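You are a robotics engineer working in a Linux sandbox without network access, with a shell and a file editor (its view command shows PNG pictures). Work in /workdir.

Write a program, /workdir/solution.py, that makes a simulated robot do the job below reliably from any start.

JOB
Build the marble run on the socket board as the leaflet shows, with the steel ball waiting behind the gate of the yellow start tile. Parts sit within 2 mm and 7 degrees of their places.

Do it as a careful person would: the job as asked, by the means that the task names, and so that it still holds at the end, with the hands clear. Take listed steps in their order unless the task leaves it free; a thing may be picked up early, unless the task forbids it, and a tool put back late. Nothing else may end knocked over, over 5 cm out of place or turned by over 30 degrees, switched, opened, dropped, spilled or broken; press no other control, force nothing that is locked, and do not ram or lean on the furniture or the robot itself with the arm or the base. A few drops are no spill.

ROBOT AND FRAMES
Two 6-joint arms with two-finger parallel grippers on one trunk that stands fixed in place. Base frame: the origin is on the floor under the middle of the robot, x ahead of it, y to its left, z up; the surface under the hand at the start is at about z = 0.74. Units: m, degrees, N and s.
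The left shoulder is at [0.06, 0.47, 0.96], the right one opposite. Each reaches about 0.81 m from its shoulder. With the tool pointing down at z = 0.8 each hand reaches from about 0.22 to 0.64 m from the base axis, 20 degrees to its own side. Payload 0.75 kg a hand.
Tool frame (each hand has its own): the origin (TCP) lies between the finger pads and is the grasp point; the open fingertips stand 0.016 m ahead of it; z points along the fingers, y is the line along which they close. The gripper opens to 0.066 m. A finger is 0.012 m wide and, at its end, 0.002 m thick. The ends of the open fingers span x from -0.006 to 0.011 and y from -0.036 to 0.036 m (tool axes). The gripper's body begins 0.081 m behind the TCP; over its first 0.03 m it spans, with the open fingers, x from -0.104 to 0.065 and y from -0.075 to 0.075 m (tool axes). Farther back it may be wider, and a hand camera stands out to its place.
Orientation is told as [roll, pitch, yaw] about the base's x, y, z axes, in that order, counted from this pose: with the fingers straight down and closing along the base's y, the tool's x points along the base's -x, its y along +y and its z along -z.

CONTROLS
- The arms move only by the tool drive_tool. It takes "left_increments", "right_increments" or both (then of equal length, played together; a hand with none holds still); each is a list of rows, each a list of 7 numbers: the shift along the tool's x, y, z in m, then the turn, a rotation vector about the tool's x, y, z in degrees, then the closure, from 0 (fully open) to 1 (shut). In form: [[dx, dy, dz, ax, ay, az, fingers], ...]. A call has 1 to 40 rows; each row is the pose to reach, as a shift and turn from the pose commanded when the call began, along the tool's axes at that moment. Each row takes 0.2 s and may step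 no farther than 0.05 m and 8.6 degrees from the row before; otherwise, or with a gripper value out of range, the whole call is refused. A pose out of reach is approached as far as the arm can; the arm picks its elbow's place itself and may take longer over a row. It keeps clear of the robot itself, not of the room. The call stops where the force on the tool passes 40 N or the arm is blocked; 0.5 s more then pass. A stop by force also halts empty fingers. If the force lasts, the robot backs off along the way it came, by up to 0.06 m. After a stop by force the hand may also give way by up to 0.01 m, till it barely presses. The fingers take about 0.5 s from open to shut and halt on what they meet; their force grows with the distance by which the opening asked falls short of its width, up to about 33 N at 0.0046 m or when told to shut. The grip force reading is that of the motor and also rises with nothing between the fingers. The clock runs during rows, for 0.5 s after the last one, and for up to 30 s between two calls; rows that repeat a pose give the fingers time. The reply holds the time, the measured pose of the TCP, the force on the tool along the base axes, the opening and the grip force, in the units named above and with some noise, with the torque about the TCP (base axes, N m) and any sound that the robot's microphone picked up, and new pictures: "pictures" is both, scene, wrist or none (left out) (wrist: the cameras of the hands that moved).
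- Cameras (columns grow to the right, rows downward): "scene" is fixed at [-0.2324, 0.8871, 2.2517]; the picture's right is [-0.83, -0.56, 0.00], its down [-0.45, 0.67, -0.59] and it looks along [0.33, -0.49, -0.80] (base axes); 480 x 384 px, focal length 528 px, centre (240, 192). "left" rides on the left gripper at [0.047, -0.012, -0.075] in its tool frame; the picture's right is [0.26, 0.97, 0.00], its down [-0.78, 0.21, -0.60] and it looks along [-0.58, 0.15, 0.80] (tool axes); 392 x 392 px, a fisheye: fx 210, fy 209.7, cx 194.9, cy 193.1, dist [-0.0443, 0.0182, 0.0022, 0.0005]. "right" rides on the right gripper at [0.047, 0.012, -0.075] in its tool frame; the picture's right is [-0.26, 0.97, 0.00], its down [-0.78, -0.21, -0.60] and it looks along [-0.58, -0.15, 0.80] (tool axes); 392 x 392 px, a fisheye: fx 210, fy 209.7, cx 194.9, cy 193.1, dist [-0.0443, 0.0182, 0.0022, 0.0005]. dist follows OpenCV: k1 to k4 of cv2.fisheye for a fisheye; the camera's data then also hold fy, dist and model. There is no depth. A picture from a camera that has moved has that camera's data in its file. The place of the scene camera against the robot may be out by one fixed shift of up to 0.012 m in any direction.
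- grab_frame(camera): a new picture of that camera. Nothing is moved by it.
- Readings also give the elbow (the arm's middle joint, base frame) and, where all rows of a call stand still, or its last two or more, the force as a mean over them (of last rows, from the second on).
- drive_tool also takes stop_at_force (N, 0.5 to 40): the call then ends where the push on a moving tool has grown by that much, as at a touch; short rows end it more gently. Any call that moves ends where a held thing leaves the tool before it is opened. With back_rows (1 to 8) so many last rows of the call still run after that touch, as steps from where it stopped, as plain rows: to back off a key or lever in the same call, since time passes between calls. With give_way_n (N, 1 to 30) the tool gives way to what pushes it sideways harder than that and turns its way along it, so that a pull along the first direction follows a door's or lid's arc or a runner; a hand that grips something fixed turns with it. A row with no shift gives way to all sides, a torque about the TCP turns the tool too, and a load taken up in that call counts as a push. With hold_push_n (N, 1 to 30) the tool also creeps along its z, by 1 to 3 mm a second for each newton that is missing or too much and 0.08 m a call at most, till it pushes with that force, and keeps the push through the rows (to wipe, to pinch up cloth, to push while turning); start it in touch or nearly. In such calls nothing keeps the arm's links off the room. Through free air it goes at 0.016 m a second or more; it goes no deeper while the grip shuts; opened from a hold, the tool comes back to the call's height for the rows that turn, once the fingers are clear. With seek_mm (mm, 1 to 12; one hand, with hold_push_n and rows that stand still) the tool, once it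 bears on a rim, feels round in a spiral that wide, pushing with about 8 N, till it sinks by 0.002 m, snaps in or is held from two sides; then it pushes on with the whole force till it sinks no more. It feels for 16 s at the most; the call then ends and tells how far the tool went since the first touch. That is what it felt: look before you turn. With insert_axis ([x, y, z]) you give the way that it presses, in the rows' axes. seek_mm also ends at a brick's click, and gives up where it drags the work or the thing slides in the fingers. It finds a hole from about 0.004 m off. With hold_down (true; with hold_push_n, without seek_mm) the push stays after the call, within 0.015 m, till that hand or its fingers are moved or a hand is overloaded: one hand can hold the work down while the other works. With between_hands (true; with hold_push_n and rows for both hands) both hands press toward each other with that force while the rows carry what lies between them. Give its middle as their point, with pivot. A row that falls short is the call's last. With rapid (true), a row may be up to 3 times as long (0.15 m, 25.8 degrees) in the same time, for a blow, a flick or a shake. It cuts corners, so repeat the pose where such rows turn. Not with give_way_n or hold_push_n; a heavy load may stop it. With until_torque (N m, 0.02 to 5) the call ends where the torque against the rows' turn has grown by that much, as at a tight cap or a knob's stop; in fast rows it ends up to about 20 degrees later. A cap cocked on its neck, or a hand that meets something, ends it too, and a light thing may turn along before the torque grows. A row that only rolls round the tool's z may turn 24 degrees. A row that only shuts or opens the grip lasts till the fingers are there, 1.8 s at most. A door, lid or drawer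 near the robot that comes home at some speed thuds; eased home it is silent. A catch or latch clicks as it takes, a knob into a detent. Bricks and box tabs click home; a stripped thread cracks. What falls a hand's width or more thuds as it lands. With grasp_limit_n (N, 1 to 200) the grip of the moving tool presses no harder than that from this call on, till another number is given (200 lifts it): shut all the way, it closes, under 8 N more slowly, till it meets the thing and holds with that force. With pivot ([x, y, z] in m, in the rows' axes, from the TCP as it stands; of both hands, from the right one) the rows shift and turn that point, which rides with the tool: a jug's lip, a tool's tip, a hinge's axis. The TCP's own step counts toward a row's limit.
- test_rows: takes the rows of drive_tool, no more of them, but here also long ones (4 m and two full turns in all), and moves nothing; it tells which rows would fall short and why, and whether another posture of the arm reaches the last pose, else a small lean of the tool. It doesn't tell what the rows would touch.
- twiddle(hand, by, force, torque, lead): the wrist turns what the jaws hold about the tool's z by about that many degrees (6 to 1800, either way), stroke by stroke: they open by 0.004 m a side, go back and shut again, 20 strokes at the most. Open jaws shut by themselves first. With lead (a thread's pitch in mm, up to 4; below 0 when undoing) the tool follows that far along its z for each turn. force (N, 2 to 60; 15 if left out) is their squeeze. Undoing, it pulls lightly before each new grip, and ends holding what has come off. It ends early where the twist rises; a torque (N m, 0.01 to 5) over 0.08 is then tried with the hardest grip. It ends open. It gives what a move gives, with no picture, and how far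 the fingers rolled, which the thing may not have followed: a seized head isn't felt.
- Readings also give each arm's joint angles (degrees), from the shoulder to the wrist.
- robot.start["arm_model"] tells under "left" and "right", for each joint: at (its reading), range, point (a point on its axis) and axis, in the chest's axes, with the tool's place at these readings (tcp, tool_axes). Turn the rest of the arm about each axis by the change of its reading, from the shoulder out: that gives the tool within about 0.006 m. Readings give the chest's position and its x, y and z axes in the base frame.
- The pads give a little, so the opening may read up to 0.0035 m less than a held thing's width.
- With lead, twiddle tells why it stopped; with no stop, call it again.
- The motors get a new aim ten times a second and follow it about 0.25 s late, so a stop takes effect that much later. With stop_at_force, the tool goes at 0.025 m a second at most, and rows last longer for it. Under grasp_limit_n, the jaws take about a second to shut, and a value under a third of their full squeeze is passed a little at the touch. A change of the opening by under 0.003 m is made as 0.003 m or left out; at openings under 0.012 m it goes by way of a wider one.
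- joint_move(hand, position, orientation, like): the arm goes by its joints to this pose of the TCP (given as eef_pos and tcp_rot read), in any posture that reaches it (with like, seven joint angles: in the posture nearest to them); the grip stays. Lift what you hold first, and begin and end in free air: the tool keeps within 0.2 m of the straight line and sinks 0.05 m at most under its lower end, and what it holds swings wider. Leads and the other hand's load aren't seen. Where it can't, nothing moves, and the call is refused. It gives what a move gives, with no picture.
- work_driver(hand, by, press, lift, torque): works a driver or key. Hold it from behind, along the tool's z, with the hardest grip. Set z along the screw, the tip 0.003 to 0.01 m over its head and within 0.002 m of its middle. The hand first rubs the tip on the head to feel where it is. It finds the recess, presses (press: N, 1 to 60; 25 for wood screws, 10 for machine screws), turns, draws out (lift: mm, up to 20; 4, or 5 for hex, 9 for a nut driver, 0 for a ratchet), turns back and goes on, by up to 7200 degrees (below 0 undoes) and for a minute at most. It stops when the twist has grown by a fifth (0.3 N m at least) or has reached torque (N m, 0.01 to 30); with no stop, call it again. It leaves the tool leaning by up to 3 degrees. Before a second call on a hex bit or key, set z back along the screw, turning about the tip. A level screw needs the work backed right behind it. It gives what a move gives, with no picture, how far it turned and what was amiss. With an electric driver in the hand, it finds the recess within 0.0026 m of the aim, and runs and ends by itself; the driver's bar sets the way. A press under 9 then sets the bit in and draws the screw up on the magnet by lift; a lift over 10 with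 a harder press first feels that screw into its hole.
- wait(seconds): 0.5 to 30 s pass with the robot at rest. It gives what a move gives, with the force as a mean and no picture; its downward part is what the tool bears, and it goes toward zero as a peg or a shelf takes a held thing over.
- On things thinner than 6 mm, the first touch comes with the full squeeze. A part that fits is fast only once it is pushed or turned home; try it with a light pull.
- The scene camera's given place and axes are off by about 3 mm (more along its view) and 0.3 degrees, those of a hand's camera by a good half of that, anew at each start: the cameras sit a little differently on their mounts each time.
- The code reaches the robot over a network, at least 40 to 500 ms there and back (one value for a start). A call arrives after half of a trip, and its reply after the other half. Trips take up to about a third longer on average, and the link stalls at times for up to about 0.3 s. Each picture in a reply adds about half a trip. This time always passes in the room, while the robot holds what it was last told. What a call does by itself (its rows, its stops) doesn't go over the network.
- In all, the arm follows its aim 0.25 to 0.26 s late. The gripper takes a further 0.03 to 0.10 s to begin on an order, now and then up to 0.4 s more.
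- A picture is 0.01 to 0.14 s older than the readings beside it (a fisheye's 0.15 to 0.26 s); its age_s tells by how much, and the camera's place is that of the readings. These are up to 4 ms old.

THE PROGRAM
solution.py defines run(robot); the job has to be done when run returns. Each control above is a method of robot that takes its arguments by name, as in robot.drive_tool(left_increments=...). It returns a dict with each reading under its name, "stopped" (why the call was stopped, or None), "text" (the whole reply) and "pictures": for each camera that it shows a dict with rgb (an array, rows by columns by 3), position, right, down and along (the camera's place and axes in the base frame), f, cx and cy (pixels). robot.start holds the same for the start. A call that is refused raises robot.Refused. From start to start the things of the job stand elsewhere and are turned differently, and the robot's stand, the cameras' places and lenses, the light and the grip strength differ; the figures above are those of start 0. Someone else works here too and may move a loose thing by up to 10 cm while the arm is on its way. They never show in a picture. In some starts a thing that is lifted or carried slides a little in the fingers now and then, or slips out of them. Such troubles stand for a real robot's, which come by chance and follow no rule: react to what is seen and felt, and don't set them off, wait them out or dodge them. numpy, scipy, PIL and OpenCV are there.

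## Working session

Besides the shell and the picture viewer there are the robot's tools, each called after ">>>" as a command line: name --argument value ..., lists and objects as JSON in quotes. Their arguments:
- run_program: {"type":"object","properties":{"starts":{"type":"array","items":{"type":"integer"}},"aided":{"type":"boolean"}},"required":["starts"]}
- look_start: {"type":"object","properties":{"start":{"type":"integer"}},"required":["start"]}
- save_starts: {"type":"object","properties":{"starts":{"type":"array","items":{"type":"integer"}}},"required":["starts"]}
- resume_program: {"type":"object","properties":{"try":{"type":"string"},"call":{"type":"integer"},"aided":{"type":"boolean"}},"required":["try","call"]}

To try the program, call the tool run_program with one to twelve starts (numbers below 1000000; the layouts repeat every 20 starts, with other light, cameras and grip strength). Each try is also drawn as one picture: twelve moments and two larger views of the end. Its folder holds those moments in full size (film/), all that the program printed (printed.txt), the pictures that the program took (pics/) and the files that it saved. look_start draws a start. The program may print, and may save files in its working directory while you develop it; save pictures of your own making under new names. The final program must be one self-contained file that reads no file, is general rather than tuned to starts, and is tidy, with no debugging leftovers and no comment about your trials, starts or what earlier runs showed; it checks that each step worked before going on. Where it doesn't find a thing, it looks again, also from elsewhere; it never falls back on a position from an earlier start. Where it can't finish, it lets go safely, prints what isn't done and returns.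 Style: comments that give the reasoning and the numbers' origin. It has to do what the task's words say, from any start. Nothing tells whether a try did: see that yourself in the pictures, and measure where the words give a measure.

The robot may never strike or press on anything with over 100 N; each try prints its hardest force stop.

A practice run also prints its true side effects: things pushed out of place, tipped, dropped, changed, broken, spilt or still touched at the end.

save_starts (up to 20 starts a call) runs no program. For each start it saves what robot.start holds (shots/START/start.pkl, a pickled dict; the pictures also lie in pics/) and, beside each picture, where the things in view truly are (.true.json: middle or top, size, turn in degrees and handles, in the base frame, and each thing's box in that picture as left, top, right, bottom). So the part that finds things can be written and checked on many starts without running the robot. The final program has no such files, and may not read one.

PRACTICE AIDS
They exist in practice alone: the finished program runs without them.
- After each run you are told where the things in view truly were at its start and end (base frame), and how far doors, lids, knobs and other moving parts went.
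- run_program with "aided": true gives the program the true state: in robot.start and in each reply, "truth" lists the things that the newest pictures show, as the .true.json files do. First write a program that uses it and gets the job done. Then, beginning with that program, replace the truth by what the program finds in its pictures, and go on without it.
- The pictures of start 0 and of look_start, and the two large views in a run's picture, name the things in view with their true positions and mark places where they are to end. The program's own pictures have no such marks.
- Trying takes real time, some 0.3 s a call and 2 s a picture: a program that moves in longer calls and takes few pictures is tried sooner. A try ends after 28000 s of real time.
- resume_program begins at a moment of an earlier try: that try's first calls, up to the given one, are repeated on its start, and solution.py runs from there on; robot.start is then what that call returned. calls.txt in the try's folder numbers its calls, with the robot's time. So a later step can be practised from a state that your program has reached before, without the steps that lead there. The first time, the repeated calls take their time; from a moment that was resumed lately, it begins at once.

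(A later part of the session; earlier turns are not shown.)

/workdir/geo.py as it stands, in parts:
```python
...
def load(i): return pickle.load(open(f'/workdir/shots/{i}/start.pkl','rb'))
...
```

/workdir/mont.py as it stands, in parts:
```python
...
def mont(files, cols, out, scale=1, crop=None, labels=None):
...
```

View /workdir/v/a.png

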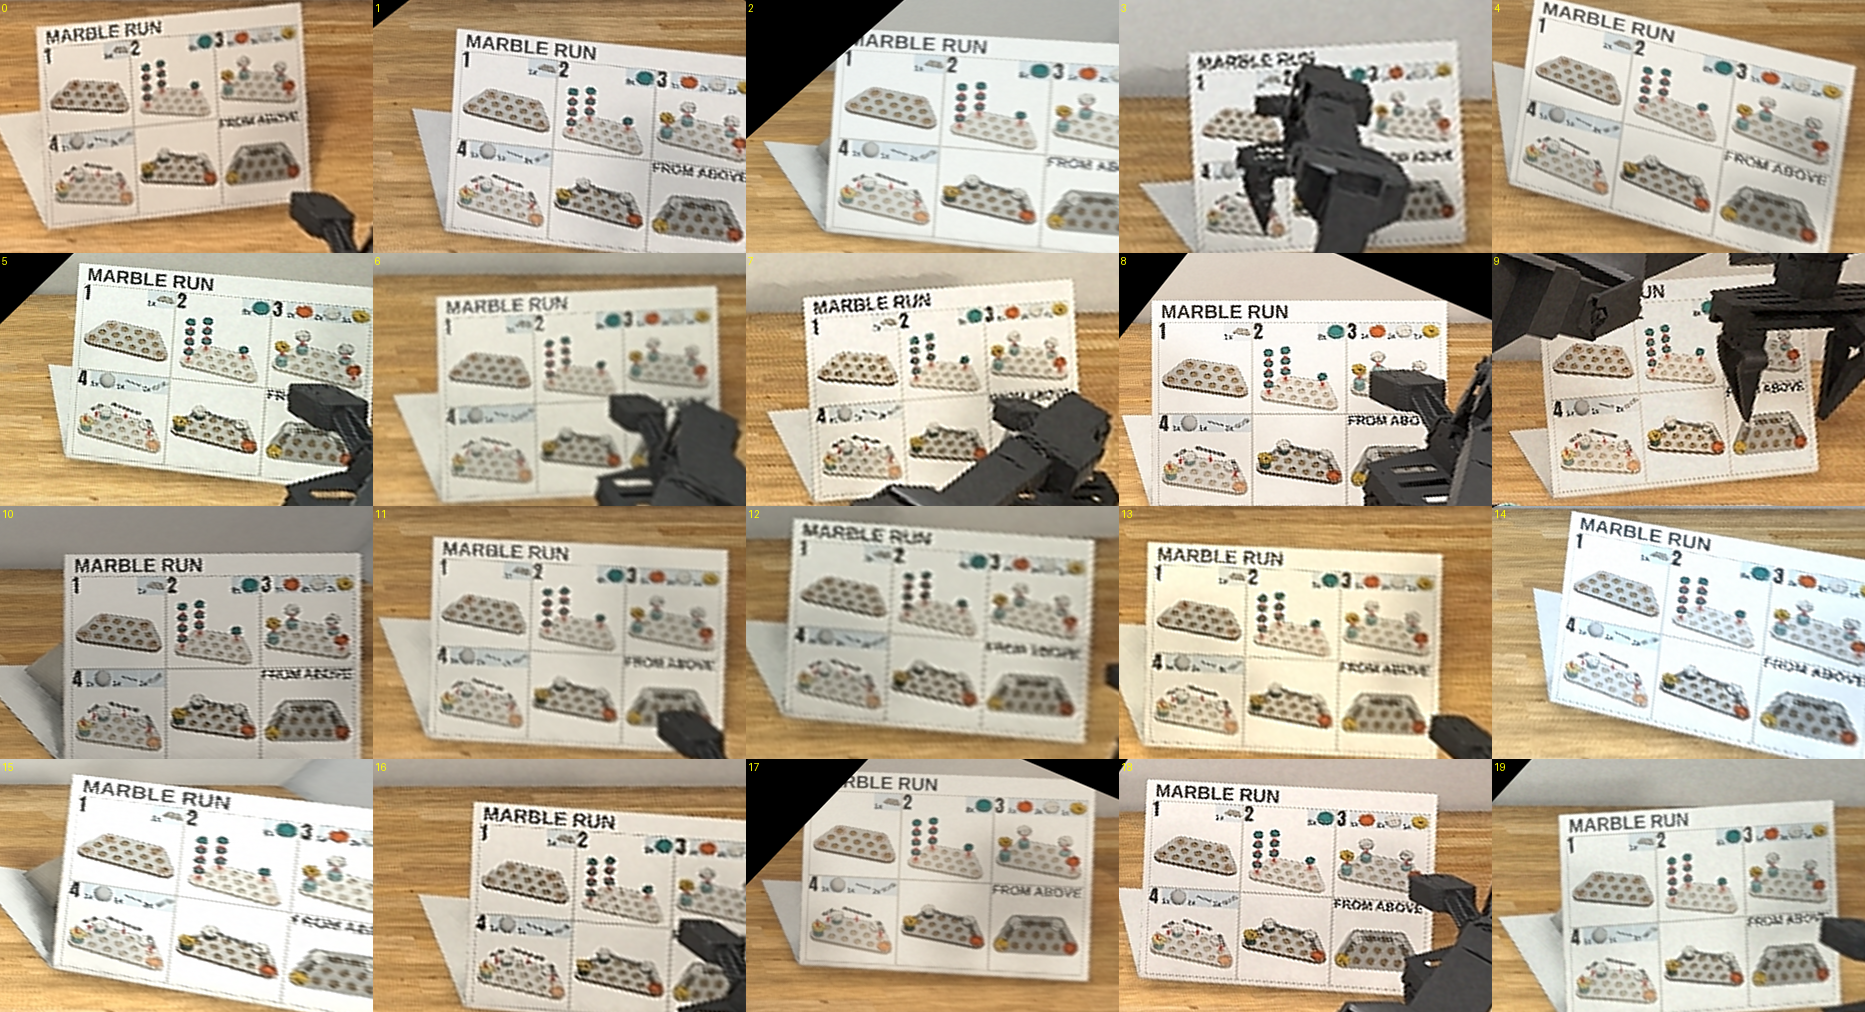

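```bash
cd /workdir && ls && cat kin.py xlib.py
```

```text
X.pkl
c1.py
c2.py
c3.py
c4.py
c5.py
c6.py
c7.py
cal0.pkl
geo.py
kin.py
mont.py
pics
runs
shots
solution.py
start0
v
vis.py
x1.py
xlib.py
import numpy as np
from scipy.spatial.transform import Rotation as Rot
R0=np.diag([-1.,1,-1])
def rpy(r,p,y): return Rot.from_euler('xyz',[r,p,y],degrees=True).as_matrix()@R0
def Rx(a): c,s=np.cos(a),np.sin(a); return np.array([[1,0,0],[0,c,-s],[0,s,c]])
def Ry(a): c,s=np.cos(a),np.sin(a); return np.array([[c,0,s],[0,1,0],[-s,0,c]])
def Rz(a): c,s=np.cos(a),np.sin(a); return np.array([[c,-s,0],[s,c,0],[0,0,1]])
SH={'left':np.array([0.06,0.47,0.96]),'right':np.array([0.06,-0.47,0.96])}
UP=np.array([0.06,0,0.3]); FORE=0.3; HAND=0.1998
def T(R=np.eye(3),p=(0,0,0)):
    M=np.eye(4); M[:3,:3]=R; M[:3,3]=p; return M
def fk(h,q,full=False):
    R1=Rz(q[0]); R2=R1@Ry(q[1]); e=SH[h]+R2@UP; R3=R2@Ry(q[2]); w=e+R3[:,2]*FORE
    R4=R3@Rz(q[3]); R5=R4@Ry(q[4]); R6=R5@Rz(q[5]); M=T(R6,w+R6[:,2]*HAND)
    if full: return M,np.array([SH[h],SH[h],e,w,w,w]),np.array([R1[:,2],R1[:,1],R2[:,1],R3[:,2],R4[:,1],R5[:,2]])
    return M
def ik(h,M):
    w=M[:3,3]-M[:3,2]*HAND-SH[h]; a1=np.arctan2(w[1],w[0]); r=np.hypot(w[0],w[1]); d=np.linalg.norm(w)
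    L=np.linalg.norm(UP); off=np.arctan2(UP[0],UP[2])
    c=(d*d-L*L-FORE**2)/(2*L*FORE)
    if abs(c)>1: return None
    b=np.arccos(c); a2=np.arctan2(r,w[2])-np.arctan2(FORE*np.sin(b),L+FORE*c)-off; a3=b+off
    Q=(Rz(a1)@Ry(a2+a3)).T@M[:3,:3]
    a5=np.arccos(np.clip(Q[2,2],-1,1)); a4=np.arctan2(Q[1,2],Q[0,2]); a6=np.arctan2(Q[2,1],-Q[2,0])
    return np.array([a1,a2,a3,a4,a5,a6])
def qread(h,o):
    j=np.radians(np.array(o[h+'_joint angles']))[[0,1,3,4,5,6]]
    return j*[-1,1,1,-1,1,-1] if h=='left' else j
def pose(h,o): return T(rpy(*o[h+'_tcp_rot']),o[h+'_eef_pos'])
def rv(R): return Rot.from_matrix(R).as_rotvec(degrees=True)
import pickle, time
LOG=[]
class X:
    def __init__(s,robot):
        s.r=robot; s.last=dict(robot.start); s.grip={'left':0.,'right':0.}
        s.cmd={h:pose(h,s.last) for h in SH}
        LOG.append(('start',{},robot.start,dict(s.cmd)))
    def call(s,name,tag='',**k):
        o=getattr(s.r,name)(**k)
        if 'left_eef_pos' in o: s.last={**s.last,**o}
        if 'commanded pose is now the measured' in o['text']:
            for h in SH:
                if h+'_increments' in k: s.cmd[h]=pose(h,o)
        LOG.append((name+':'+tag,k,o,dict(s.cmd)))
        return o
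    def jm(s,h,M,tag=''):
        s.cmd[h]=M
        return s.call('joint_move',tag,hand=h,position=list(map(float,M[:3,3])),orientation=list(map(float,Rot.from_matrix(M[:3,:3]@R0).as_euler('xyz',degrees=True))))
    def path(s,h,Ms,g=None,tag='',**k):
        if g is not None: s.grip[h]=g
        I=np.linalg.inv(s.cmd[h]); rows=[]
        for M in Ms:
            D=I@M; rows.append([*map(float,D[:3,3]),*map(float,rv(D[:3,:3])),s.grip[h]])
        s.cmd[h]=Ms[-1]
        return s.call('drive_tool',tag,**{h+'_increments':rows},**k)
    def line(s,A,B,step=0.04,rstep=7):
        w=Rot.from_matrix(A[:3,:3].T@B[:3,:3]).as_rotvec(); d=B[:3,3]-A[:3,3]
        n=int(max(1,np.ceil(np.linalg.norm(d)/step),np.ceil(np.degrees(np.linalg.norm(w))/rstep)))
        return [T(A[:3,:3]@Rot.from_rotvec(w*k/n).as_matrix(),A[:3,3]+d*k/n) for k in range(1,n+1)]
    def move(s,h,M,g=None,tag='',step=0.04,rstep=7,hold=1,quiet=False,**k):
        o=s.path(h,s.line(s.cmd[h],M,step,rstep)+[M]*hold,g,tag,**k); P=pose(h,o)
        if not quiet or o['stopped']: print(tag,h,'t',o['clock'],'err mm',np.round((P-M)[:3,3]*1e3,1),'deg',np.round(rv(P[:3,:3]@M[:3,:3].T),1),'F',o[h+'_force'],'gap',o[h+'_finger_gap'],o['stopped'])
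        return o
    def pic(s,c,tag=''): return s.call('grab_frame',tag,camera=c)
def save(): pickle.dump(LOG,open('log.pkl','wb'))
def radial(h,p,tilt=0,dyaw=0):
    a=np.arctan2(p[1]-SH[h][1],p[0]-SH[h][0])
    return T(Rz(a+np.radians(dyaw))@Ry(-np.radians(tilt))@R0,p)
def settle(x,h,M,n=2,**k):
    o=x.move(h,M,**k)
    for _ in range(n):
        P=pose(h,o); C=x.cmd[h].copy(); C[:3,3]+=(M-P)[:3,3]; o=x.move(h,C,quiet=True)
    return o
```

```bash
cd /workdir && cat vis.py geo.py mont.py && cat c2.py
```

```text
import numpy as np, cv2
from kin import *
inv=np.linalg.inv
def xf(M,P): return P@M[:3,:3].T+M[:3,3]
class View:
    def __init__(s,p):
        s.rgb=np.asarray(p['rgb'],np.float32); s.f=np.array([p['f'],p.get('fy',p['f'])]); s.c=np.array([p['cx'],p['cy']],float)
        s.k=np.array(p['dist']) if p.get('model')=='fisheye' else None
        U,_,V=np.linalg.svd(np.array([p['right'],p['down'],p['along']]).T); s.C=T(U@V,p['position'])
    def px(s,P):
        if s.k is None: return P[...,:2]/P[...,2:]*s.f+s.c
        r=np.maximum(np.hypot(P[...,0],P[...,1]),1e-12); t=np.arctan2(r,P[...,2]); t2=t*t; k=s.k
        return P[...,:2]*(t*(1+t2*(k[0]+t2*(k[1]+t2*(k[2]+t2*k[3]))))/r)[...,None]*s.f+s.c
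    def rays(s,uv):
        d=(np.asarray(uv,float)-s.c)/s.f
        if s.k is None: d=np.concatenate([d,np.ones_like(d[...,:1])],-1); return d/np.linalg.norm(d,axis=-1,keepdims=True)
        td=np.maximum(np.hypot(d[...,0],d[...,1]),1e-9); t=td.copy(); k=s.k
        for _ in range(6): t2=t*t; t=td/(1+t2*(k[0]+t2*(k[1]+t2*(k[2]+t2*k[3]))))
        return np.concatenate([d*(np.sin(t)/td)[...,None],np.cos(t)[...,None]],-1)
    def sample(s,uv,img=None,interp=cv2.INTER_LINEAR):
        uv=np.asarray(uv,np.float32)
        return cv2.remap(s.rgb if img is None else img,uv[...,0],uv[...,1],interp)
    def flat(s,M,w,h,res,interp=cv2.INTER_CUBIC):
        """M: plane frame in camera frame; x to the right, y up"""
        X,Y=np.meshgrid((np.arange(round(w/res))+.5)*res-w/2,h/2-(np.arange(round(h/res))+.5)*res)
        return s.sample(s.px(xf(M,np.stack([X,Y,0*X],-1))),interp=interp)
    def on_plane(s,M,uv):
        I=inv(M); d=s.rays(uv)@I[:3,:3].T; return I[:3,3]-d*(I[2,3]/d[...,2])[...,None]
def show(img,f):
    cv2.imwrite(f,np.clip(img,0,255).astype(np.uint8)[...,::-1])
def grid(img,res,step=0.005,col=(255,0,255)):
    img=np.ascontiguousarray(np.clip(img,0,255).astype(np.uint8)); H,W=img.shape[:2]
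    for i in range(-60,61):
        for j in range(-60,61):
            x=W/2+i*step/res-.5;y=H/2+j*step/res-.5
            if 0<=x<W and 0<=y<H: cv2.circle(img,(int(round(x)),int(round(y))),2 if i%2==0 and j%2==0 else 1,(255,0,0) if i==0 or j==0 else col,-1)
    return img

def exp6(x): return T(Rot.from_rotvec(x[3:]).as_matrix(),x[:3])
def log6(M): return np.r_[M[:3,3],Rot.from_matrix(M[:3,:3]).as_rotvec()]
class Edges:
    """points P, tangents T, across-direction N, colour weights W (response grows along N), tag G"""
    def __init__(s,P,Tn,N,W,G=0):
        s.P=np.asarray(P,float); b=lambda a:np.broadcast_to(np.asarray(a,float),s.P.shape).copy()
        s.T,s.N,s.W=b(Tn),b(N),b(W); s.G=np.broadcast_to(G,len(s.P)).copy()
    def __add__(s,o): return Edges(*[np.concatenate([getattr(s,k),getattr(o,k)]) for k in 'PTNWG'])
    def __getitem__(s,i): return Edges(*[getattr(s,k)[i] for k in 'PTNWG'])
    def moved(s,M): return Edges(xf(M,s.P),s.T@M[:3,:3].T,s.N@M[:3,:3].T,s.W,s.G)
def arc(r,z,W,n,a0=0,a1=360,G=0,c=(0,0)):
    a=np.radians(a0+(np.arange(n)+.5)*(a1-a0)/n); N=np.c_[np.cos(a),np.sin(a),0*a]
    return Edges(N*r+[c[0],c[1],z],np.c_[-N[:,1],N[:,0],0*a],N,W,G)
def seg(a,b,N,W,n,G=0):
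    a,b=np.array(a,float),np.array(b,float); t=(np.arange(n)[:,None]+.5)/n
    return Edges(a+(b-a)*t,(b-a)/np.linalg.norm(b-a),N,W,G)
def total(l):
    return Edges(*[np.concatenate([getattr(e,k) for e in l]) for k in 'PTNWG'])
def hexagon(ap,z,W,n,G=0):
    h=ap*0.577*0.78
    return total([seg((ap,-h,z),(ap,h,z),(1,0,0),W,n,G).moved(T(Rz(k*np.pi/3))) for k in range(6)])
SOCK=np.array([(x*0.06,y*0.0519615,0) for y,n in ((-1,6),(0,5),(1,4)) for x in np.arange(n)-(n-1)/2])
def normals(v,M,E):
    uv=v.px(xf(M,E.P)); t=v.px(xf(M,E.P+1e-4*E.T))-uv; a=v.px(xf(M,E.P+1e-4*E.N))-uv
    t/=np.linalg.norm(t,axis=1,keepdims=True)+1e-12; n=np.c_[-t[:,1],t[:,0]]
    k=(n*a).sum(1)*1e4
    return uv,t,n*np.sign(k)[:,None],np.abs(k)
def find_edges(v,M,E,span):
    uv,t,n,k=normals(v,M,E)
    s=np.arange(-span-1.5,span+1.51,0.5); g=uv[:,None]+n[:,None]*s[None,:,None]
    I=sum(v.sample(g+t[:,None]*d,interp=cv2.INTER_CUBIC) for d in (-1,0,1))/3
    c=np.einsum('nsc,nc->ns',I,E.W); d=c[:,2:]-c[:,:-2]; d=(d[:,:-2]+2*d[:,1:-1]+d[:,2:])/4; s=s[2:-2]
    peak=(d[:,1:-1]>=d[:,:-2])&(d[:,1:-1]>d[:,2:])
    j=np.argmax(np.where(peak,d[:,1:-1]*np.exp(-.5*(s[1:-1]/span)**2),-1),1)+1; r=np.arange(len(j))
    a,b,c_=d[r,j-1],d[r,j],d[r,j+1]
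    off=s[j]+0.25*(a-c_)/np.minimum(a-2*b+c_,-1e-6)
    good=peak[r,j-1]&(b>0)&(np.linalg.norm(uv-v.c,axis=1)<205)&(uv.min(1)>4)&(uv.max(1)<387)
    return uv+n*off[:,None],n,np.where(good,b,0),k
def fit(v,M,E,spans=(6,3,2),prior=None,bias=False,minb=4):
    M0=M
    for span in spans:
        q,n,b,k=find_edges(v,M,E,span); ok=b>minb
        P,q,n,k=E.P[ok],q[ok],n[ok],k[ok]; w0=np.minimum(b[ok]/max(np.median(b[ok]),1),1)
        for it in range(4):
            u=v.px(xf(M,P)); r=((q-u)*n).sum(1)
            J=np.stack([((v.px(xf(M@exp6(1e-6*e),P))-u)*n).sum(1)*1e6 for e in np.eye(6)],1)
            if bias: 
                J=np.c_[J,np.ones(len(r))]
                if it==0 and span==spans[0]: bb=0
                r=r-bb
            c=max(0.3,span/3/(1+it)); w=w0/(1+(r/c)**2)**2
            H=J.T@(J*w[:,None]); g=J.T@(w*r)
            if prior is not None: H[:6,:6]+=np.diag(prior); g[:6]-=prior*log6(inv(M0)@M)
            x=np.linalg.solve(H+1e-6*np.eye(len(H)),g); M=M@exp6(x[:6])
            if bias: bb+=x[6]
    return M,dict(r=r,ok=ok,w=w,H=H,q=q,k=k,b=b,bias=bb if bias else 0)
def draw(v,items,S=3):
    img=np.ascontiguousarray(cv2.resize(np.clip(v.rgb,0,255).astype(np.uint8),None,fx=S,fy=S,interpolation=cv2.INTER_CUBIC))
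    for uv,col in items:
        for p in np.atleast_2d(uv):
            if np.all(np.isfinite(p)) and np.abs(p).max()<2000: cv2.circle(img,(int(((p[0]+.5)*S-.5)*8),int(((p[1]+.5)*S-.5)*8)),8,col,-1,cv2.LINE_AA,3)
    return img
import numpy as np, pickle, json
def load(i): return pickle.load(open(f'/workdir/shots/{i}/start.pkl','rb'))
def ray(p,uv):
    uv=np.atleast_2d(uv).astype(float)
    x=(uv[:,0]-p['cx'])/p['f']; y=(uv[:,1]-p['cy'])/p.get('fy',p['f'])
    if p.get('model')=='fisheye':
        td=np.hypot(x,y); t=td.copy(); k=p['dist']
        for _ in range(8):
            t2=t*t; t=td/(1+t2*(k[0]+t2*(k[1]+t2*(k[2]+t2*k[3]))))
        s=np.sin(t)/np.maximum(td,1e-9); d=np.c_[x*s,y*s,np.cos(t)]
    else: d=np.c_[x,y,np.ones(len(x))]
    return d@np.array([p['right'],p['down'],p['along']])
def onz(p,uv,z):
    d=ray(p,uv); o=np.array(p['position']); return o+d*((z-o[2])/d[:,2])[:,None]
import sys, numpy as np
from PIL import Image, ImageDraw
def mont(files, cols, out, scale=1, crop=None, labels=None):
    ims=[Image.open(f).convert('RGB') if isinstance(f,str) else Image.fromarray(f) for f in files]
    if crop: ims=[i.crop(crop) for i in ims]
    ims=[i.resize((int(i.width*scale),int(i.height*scale)),Image.LANCZOS) for i in ims]
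    w=max(i.width for i in ims);h=max(i.height for i in ims)
    rows=(len(ims)+cols-1)//cols
    M=Image.new('RGB',(w*cols,h*rows))
    for k,i in enumerate(ims):
        M.paste(i,((k%cols)*w,(k//cols)*h))
        if labels: ImageDraw.Draw(M).text(((k%cols)*w+2,(k//cols)*h+2),str(labels[k]),fill=(255,255,0))
    M.save(out)
from vis import *
import pickle,sys
from scipy.optimize import least_squares
np.set_printoptions(precision=2,suppress=True,linewidth=200)
D=pickle.load(open('cal0.pkl','rb'))
B=T(Rz(np.radians(-94)),[0.489,0.026,0.756])
def meanT(Ms): return T(Rot.from_matrix([m[:3,:3] for m in Ms]).mean().as_matrix(),np.mean([m[:3,3] for m in Ms],0))
def grav(h,q):
    M,P,A=fk(h,q,True); e,w=P[2],P[3]
    pts=[((P[0]+e)/2,0.8,1),((e+w)/2,0.8,2),(w+M[:3,2]*0.09,0.9,5)]
    return np.array([sum(np.cross(p-P[j],[0,0,-9.81*m])@A[j] for p,m,l in pts if l>=j) for j in range(6)])
X={h:meanT([inv(pose(h,d[4]))@d[2] for d in D if d[1]==h]) for h in SH}
for h in X: print(h,X[h][:3,3]*1e3,rv(X[h][:3,:3]))
for flex in (0,1):
  def res(x):
    Bx=B@exp6(np.r_[x[0:3],0,0,x[3]]); r=[]
    for i,h,C,Ct,o,cmd,n in D:
        y=x[4:20] if h=='left' else x[20:36]
        q=ik(h,C@inv(X[h])); qt=q+y[:6]+flex*np.r_[0,y[12:16],0]*grav(h,q)
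        Cm=fk(h,qt)@X[h]@exp6(y[6:12]); Cmeas=Bx@inv(B)@Ct
        r.append(np.r_[((Cmeas-Cm)@inv(X[h]))[:3,3]*1e3,rv(Cmeas[:3,:3]@Cm[:3,:3].T)*3])
    pr=np.r_[[1/.0005]*2,1/.0003,1/.008,*([1/.03]*6+[1/.001]*3+[1/.002]*3+[1/.01]*4)*2]*0.2
    return np.r_[np.ravel(r),x*pr]
  s=least_squares(res,np.zeros(36)); x=s.x; r=s.fun[:-36].reshape(-1,6)
  print('flex',flex,'rms',r.std(0),'board',x[:3]*1e3,np.degrees(x[3]))
  for y in (x[4:20],x[20:36]): print(np.degrees(y[:6]),y[6:9]*1e3,np.degrees(y[9:12]),np.degrees(y[12:]))
for d,e in zip(D,r): print(d[0],e*[1,1,1,1/3,1/3,1/3],'cmd-read',np.degrees(ik(d[1],d[5])-ik(d[1],d[2]@inv(X[d[1]]))))
```

```bash
cd /workdir && cat c1.py c4.py c6.py x1.py; cat shots/0/*.true.json 2>/dev/null | head -50; ls shots/0 shots/0/pics runs runs/005_start0 | head -60
```

```text
from vis import *
import pickle
np.set_printoptions(precision=2,suppress=True,linewidth=200)
L=pickle.load(open('runs/005_start0/log.pkl','rb'))
B=T(Rz(np.radians(-94)),[0.489,0.026,0.756])
BE=total([hexagon(0.015,0,(0,0,1),5,i).moved(T(p=s)) for i,s in enumerate(SOCK)])
out=[];ims=[]
for i,(n,k,o,c) in enumerate(L):
    if 'left_eef_pos' in o: last=o
    if n.endswith(':cal'):
        h=k['camera']; v=View(o['pictures'][h]); M=inv(v.C)@B
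        M,f=fit(v,M,BE,(16,12,8,5,3,2,2),bias=True)
        Ct=B@inv(M); inl=np.abs(f['r'])<0.7
        X=inv(pose(h,last))@v.C
        print(i,h[0],inl.sum(),'%.2f b%.2f'%(f['r'][inl].std(),f['bias']),'dcam',(Ct-v.C)[:3,3]*1e3,rv(Ct[:3,:3]@v.C[:3,:3].T),'dtcp',((Ct-v.C)@inv(X))[:3,3]*1e3,'q',np.degrees(qread(h,last)).round(0))
        out.append((i,h,v.C,Ct,last,c[h],inl.sum()))
        if i in (8,22,28,64): ims.append(draw(v,[(v.px(xf(M,BE.P)),(255,0,0)),(f['q'][inl],(0,255,0))],2))
pickle.dump(out,open('cal0.pkl','wb'))
from mont import *
mont(ims,2,'v/a.png')
from vis import *
from geo import load
import pickle
from mont import *
from scipy.optimize import least_squares
np.set_printoptions(precision=2,suppress=True,linewidth=200)
L=pickle.load(open('runs/005_start0/log.pkl','rb'))
def meanT(Ms): return T(Rot.from_matrix([m[:3,:3] for m in Ms]).mean().as_matrix(),np.mean([m[:3,3] for m in Ms],0))
S=[load(i) for i in range(20)]
X={h:meanT([inv(pose(h,s))@View(s['pictures'][h]).C for s in S]) for h in SH}
for h in X: print(h,X[h][:3,3]*1e3,rv(X[h][:3,:3]))
pickle.dump(X,open('X.pkl','wb'))
v=View(L[32][2]['pictures']['left'])
obs={'near':[(66,-1,212,217),(66,1,441,273),(33,-1,269,228),(33,1,390,258)],'far':[(66,-1,210,255),(66,1,430,297),(33,-1,265,267),(33,1,379,283)],
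 'base':[(66,-1,100,497),(66,1,458,550),(33,-1,171,523),(33,1,397,555)],'back':[(66,-1,30,250),(66,1,598,382),(33,1,535,367)]}
def res(x):
    r=[]
    for j,k in enumerate(obs):
        p=x[1+3*j:4+3*j]
        for g,s,a,b in obs[k]:
            Xc=X['left'].copy(); Xc[1,3]+=x[0]
            r+=list(v.px(xf(inv(Xc),np.array([p[0],s*(g/2e3+p[1]),p[2]])))-(np.array([a,b])/1.7-.5))
    return r
s=least_squares(res,np.r_[0,0.006,0,0.016,-0.006,0,0.016,-0.01,0,-0.04,0.01,0.02,-0.03]); print(s.x[0]*1e3,s.x[1:].reshape(-1,3)*1e3,s.fun)
from kin import *
import pickle
np.set_printoptions(precision=2,suppress=True,linewidth=200)
h='left'
def qest(h,o):
    q=qread(h,o); P=pose(h,o)
    M,Pt,A=fk(h,q,True); J=np.r_[np.cross(A,M[:3,3]-Pt).T/1e-4,A.T/np.radians(0.05)]
    e=np.r_[(P-M)[:3,3]/1e-4,rv(P[:3,:3]@M[:3,:3].T)/0.05]
    return q+np.linalg.solve(J.T@J+np.eye(6)/np.radians(0.06)**2,J.T@e)
cen=np.radians([0,-1.35,-0.3,0,0,0])
for s in range(3):
    L=pickle.load(open(f'runs/006_start{s}/log.pkl','rb'))
    for t in 'd0','d1','d2':
        E=np.array([np.r_[np.degrees(qest(h,o)-ik(h,c[h])+cen),(pose(h,o)-fk(h,ik(h,c[h])-cen))[:3,3]*1e3] for n,k,o,c in L if n.endswith(t)])
        print(s,t,len(E),'mean',E.mean(0),'sd',E.std(0))
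    D=[]
    for i,(n,k,o,c) in enumerate(L):
        if n.endswith(':p'):
            r=np.array(k[h+'_increments'][0]); P=L[i-1][3][h]@T(Rot.from_rotvec(r[3:6],degrees=True).as_matrix(),r[:3])
            q0=qest(h,L[i-1][2]); D.append(np.degrees(np.r_[ik(h,P)-q0-cen,qest(h,o)-q0]))
    D=np.array(D)
    if s<2:
      for j in range(6):
        o=np.argsort(D[:,j]); 
        print('j',j,' '.join('%.2f:%.2f±%.2f'%(D[b,j].mean(),D[b,6+j].mean(),(D[b,6+j]-np.polyval(np.polyfit(D[b,j],D[b,6+j],1),D[b,j])).std()) for b in np.array_split(o,11)))
print()
for s in range(3):
    L=pickle.load(open(f'runs/006_start{s}/log.pkl','rb'))
    Q=np.degrees([qest(h,o) for n,k,o,c in L[3:]])
    for j in (0,2,3,4,5):
        per=np.linspace(0.15,1.2,800); a=np.abs(np.exp(2j*np.pi*Q[:,j][None]/per[:,None]).mean(1)); k=a[per<0.7].argmax()
        print(s,j,'per %.3f amp %.2f'%(per[k],a[k]),'sd %.2f'%Q[:,j].std(),end=' | ')
    print()
    if s==0:
        for j in (0,2,4): print(np.histogram(Q[:,j]-np.median(Q[:,j]),np.arange(-.9,.9,.04))[0])
def run(robot):
    x=X(robot); rng=np.random.default_rng(1)
    try:
        x.jm('right',radial('right',[0.33,-0.35,0.98]))
        h='left'
        M=radial(h,[0.50,0.18,0.85],10); o=x.jm(h,M)
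        q0=ik(h,M); band=np.radians([0.3,1.4,0.7,0.55,0.55,0.55]); cen=np.radians([0,-1.35,-0.3,0,0,0])
        for k in range(36):
            qt=q0+np.radians(rng.uniform(-1,1,6))*[0.3,0.3,0.3,0.6,0.6,0.6]
            env=[[2,2,1.75,1.75,1.5,1.5,1.25,1.25,1,1,.75,.75],[2.5,2.2,1.9,1.6,1.3,1.0,0.7],[3,2.8,2.6,2.4,2.2,2,1.8,1.6,1.4,1.2,1,.8]][k//12]
            Ms=[fk(h,qt+cen+band*a*(-1)**i) for i,a in enumerate(env)]+[fk(h,qt+cen)]
            Ms=[m if i==0 or True else m for i,m in enumerate(Ms)]
            try: x.path(h,Ms,tag=f'd{k//12}')
            except robot.Refused as e:
                x.cmd[h]=LOG[-1][3][h]; band[1]*=0.8; print(k,e)
        for k in range(110):
            q=ik(h,pose(h,x.last)); sg=np.where(np.abs(q-q0)>0.01,np.sign(q0-q),rng.choice([-1,1],6))
            A=sg*band*rng.uniform(0.6,2.6,6)*[1.3,0.7,1,1,1,1]
            x.path(h,[fk(h,q+cen+A),fk(h,q+cen)],tag='p')
    finally: save()
runs:
002_start9
003_start0
004_start0
005_start0
006_start0
006_start1
006_start2

runs/005_start0:
calls.txt
film
film.png
log.pkl
pics
printed.txt
solution.py

shots/0:
pics
start.pkl

shots/0/pics:
000_left.json
000_left.png
000_left.true.json
000_right.json
000_right.png
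000_right.true.json
000_scene.json
000_scene.png
000_scene.true.json
```

View /workdir/start0/pics/000_scene.png

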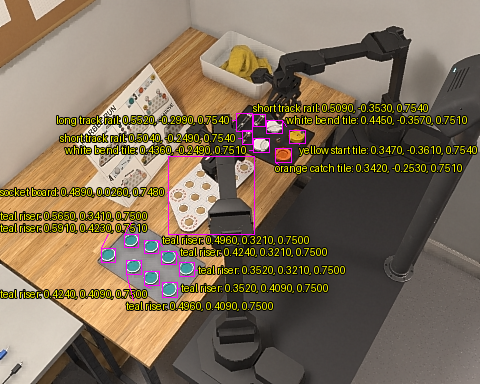

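```bash
cd /workdir && cat shots/0/pics/000_scene.true.json | python3 -c "
import json,sys
d=json.load(sys.stdin)
print(type(d)); 
for t in (d if isinstance(d,list) else d.get('things',d)): print(t)
" | head -30; python3 -c "
import pickle
from mont import *
L=pickle.load(open('runs/005_start0/log.pkl','rb'))
ims=[];lab=[]
for i in list(range(85,120)):
    n,k,o,c=L[i]
    if n.startswith('grab'):
        for cam,p in o['pictures'].items(): ims.append(p['rgb']); lab.append((i,n))
print(lab)
mont(ims,4,'v/a.png',labels=lab)
"
```

```text
<class 'dict'>
{'name': 'socket board', 'centre': [0.489, 0.026, 0.748], 'size': [0.371, 0.176, 0.016], 'yaw': -94.0, 'tilt': 0, 'foot_top_z': [0.74, 0.756], 'box': [168, 156, 254, 234]}
{'name': 'teal riser', 'centre': [0.352, 0.409, 0.75], 'size': [0.045, 0.045, 0.013], 'yaw': -83.0, 'tilt': 0, 'foot_top_z': [0.744, 0.757], 'box': [162, 282, 177, 297]}
{'name': 'teal riser', 'centre': [0.352, 0.321, 0.75], 'size': [0.045, 0.045, 0.013], 'yaw': -101.0, 'tilt': 0, 'foot_top_z': [0.744, 0.757], 'box': [179, 262, 194, 276]}
{'name': 'teal riser', 'centre': [0.424, 0.409, 0.75], 'size': [0.045, 0.045, 0.013], 'yaw': -70.0, 'tilt': 0, 'foot_top_z': [0.744, 0.757], 'box': [144, 271, 159, 285]}
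{'name': 'teal riser', 'centre': [0.424, 0.321, 0.75], 'size': [0.045, 0.045, 0.013], 'yaw': -87.0, 'tilt': 0, 'foot_top_z': [0.744, 0.757], 'box': [161, 251, 176, 264]}
{'name': 'teal riser', 'centre': [0.496, 0.409, 0.75], 'size': [0.045, 0.045, 0.013], 'yaw': -106.0, 'tilt': 0, 'foot_top_z': [0.744, 0.757], 'box': [126, 260, 141, 274]}
{'name': 'teal riser', 'centre': [0.496, 0.321, 0.75], 'size': [0.045, 0.045, 0.013], 'yaw': -78.0, 'tilt': 0, 'foot_top_z': [0.744, 0.757], 'box': [144, 240, 158, 253]}
{'name': 'teal riser', 'centre': [0.591, 0.423, 0.751], 'size': [0.045, 0.045, 0.013], 'yaw': -98.0, 'tilt': 4, 'foot_top_z': [0.743, 0.759], 'box': [101, 248, 115, 262]}
{'name': 'teal riser', 'centre': [0.565, 0.341, 0.75], 'size': [0.045, 0.045, 0.013], 'yaw': 95.0, 'tilt': 0, 'foot_top_z': [0.744, 0.757], 'box': [124, 234, 138, 247]}
{'name': 'yellow start tile', 'centre': [0.347, -0.361, 0.754], 'size': [0.059, 0.06, 0.019], 'yaw': -13.0, 'tilt': 0, 'foot_top_z': [0.744, 0.763], 'box': [289, 130, 305, 143]}
{'name': 'white bend tile', 'centre': [0.436, -0.249, 0.751], 'size': [0.059, 0.06, 0.013], 'yaw': 77.0, 'tilt': 0, 'foot_top_z': [0.744, 0.757], 'box': [253, 138, 269, 152]}
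{'name': 'white bend tile', 'centre': [0.445, -0.357, 0.751], 'size': [0.059, 0.06, 0.013], 'yaw': 12.0, 'tilt': 0, 'foot_top_z': [0.744, 0.757], 'box': [266, 120, 282, 133]}
{'name': 'orange catch tile', 'centre': [0.342, -0.253, 0.751], 'size': [0.059, 0.06, 0.013], 'yaw': -123.0, 'tilt': 0, 'foot_top_z': [0.744, 0.757], 'box': [275, 148, 291, 162]}
{'name': 'short track rail', 'centre': [0.504, -0.249, 0.754], 'size': [0.074, 0.016, 0.006], 'yaw': -88.0, 'tilt': 0, 'foot_top_z': [0.751, 0.757], 'box': [242, 130, 252, 144]}
{'name': 'long track rail', 'centre': [0.552, -0.299, 0.754], 'size': [0.134, 0.016, 0.006], 'yaw': -88.0, 'tilt': 0, 'foot_top_z': [0.751, 0.757], 'box': [236, 113, 252, 131]}
{'name': 'short track rail', 'centre': [0.509, -0.353, 0.754], 'size': [0.074, 0.016, 0.006], 'yaw': -88.0, 'tilt': 0, 'foot_top_z': [0.751, 0.757], 'box': [253, 114, 265, 126]}
[(87, 'grab_frame:parts'), (89, 'grab_frame:parts'), (91, 'grab_frame:parts'), (93, 'grab_frame:parts'), (95, 'grab_frame:parts'), (97, 'grab_frame:parts'), (99, 'grab_frame:parts'), (101, 'grab_frame:parts'), (103, 'grab_frame:parts'), (105, 'grab_frame:parts'), (107, 'grab_frame:parts'), (109, 'grab_frame:parts'), (112, 'grab_frame:riser'), (115, 'grab_frame:riser'), (117, 'grab_frame:riser'), (119, 'grab_frame:riser')]
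```

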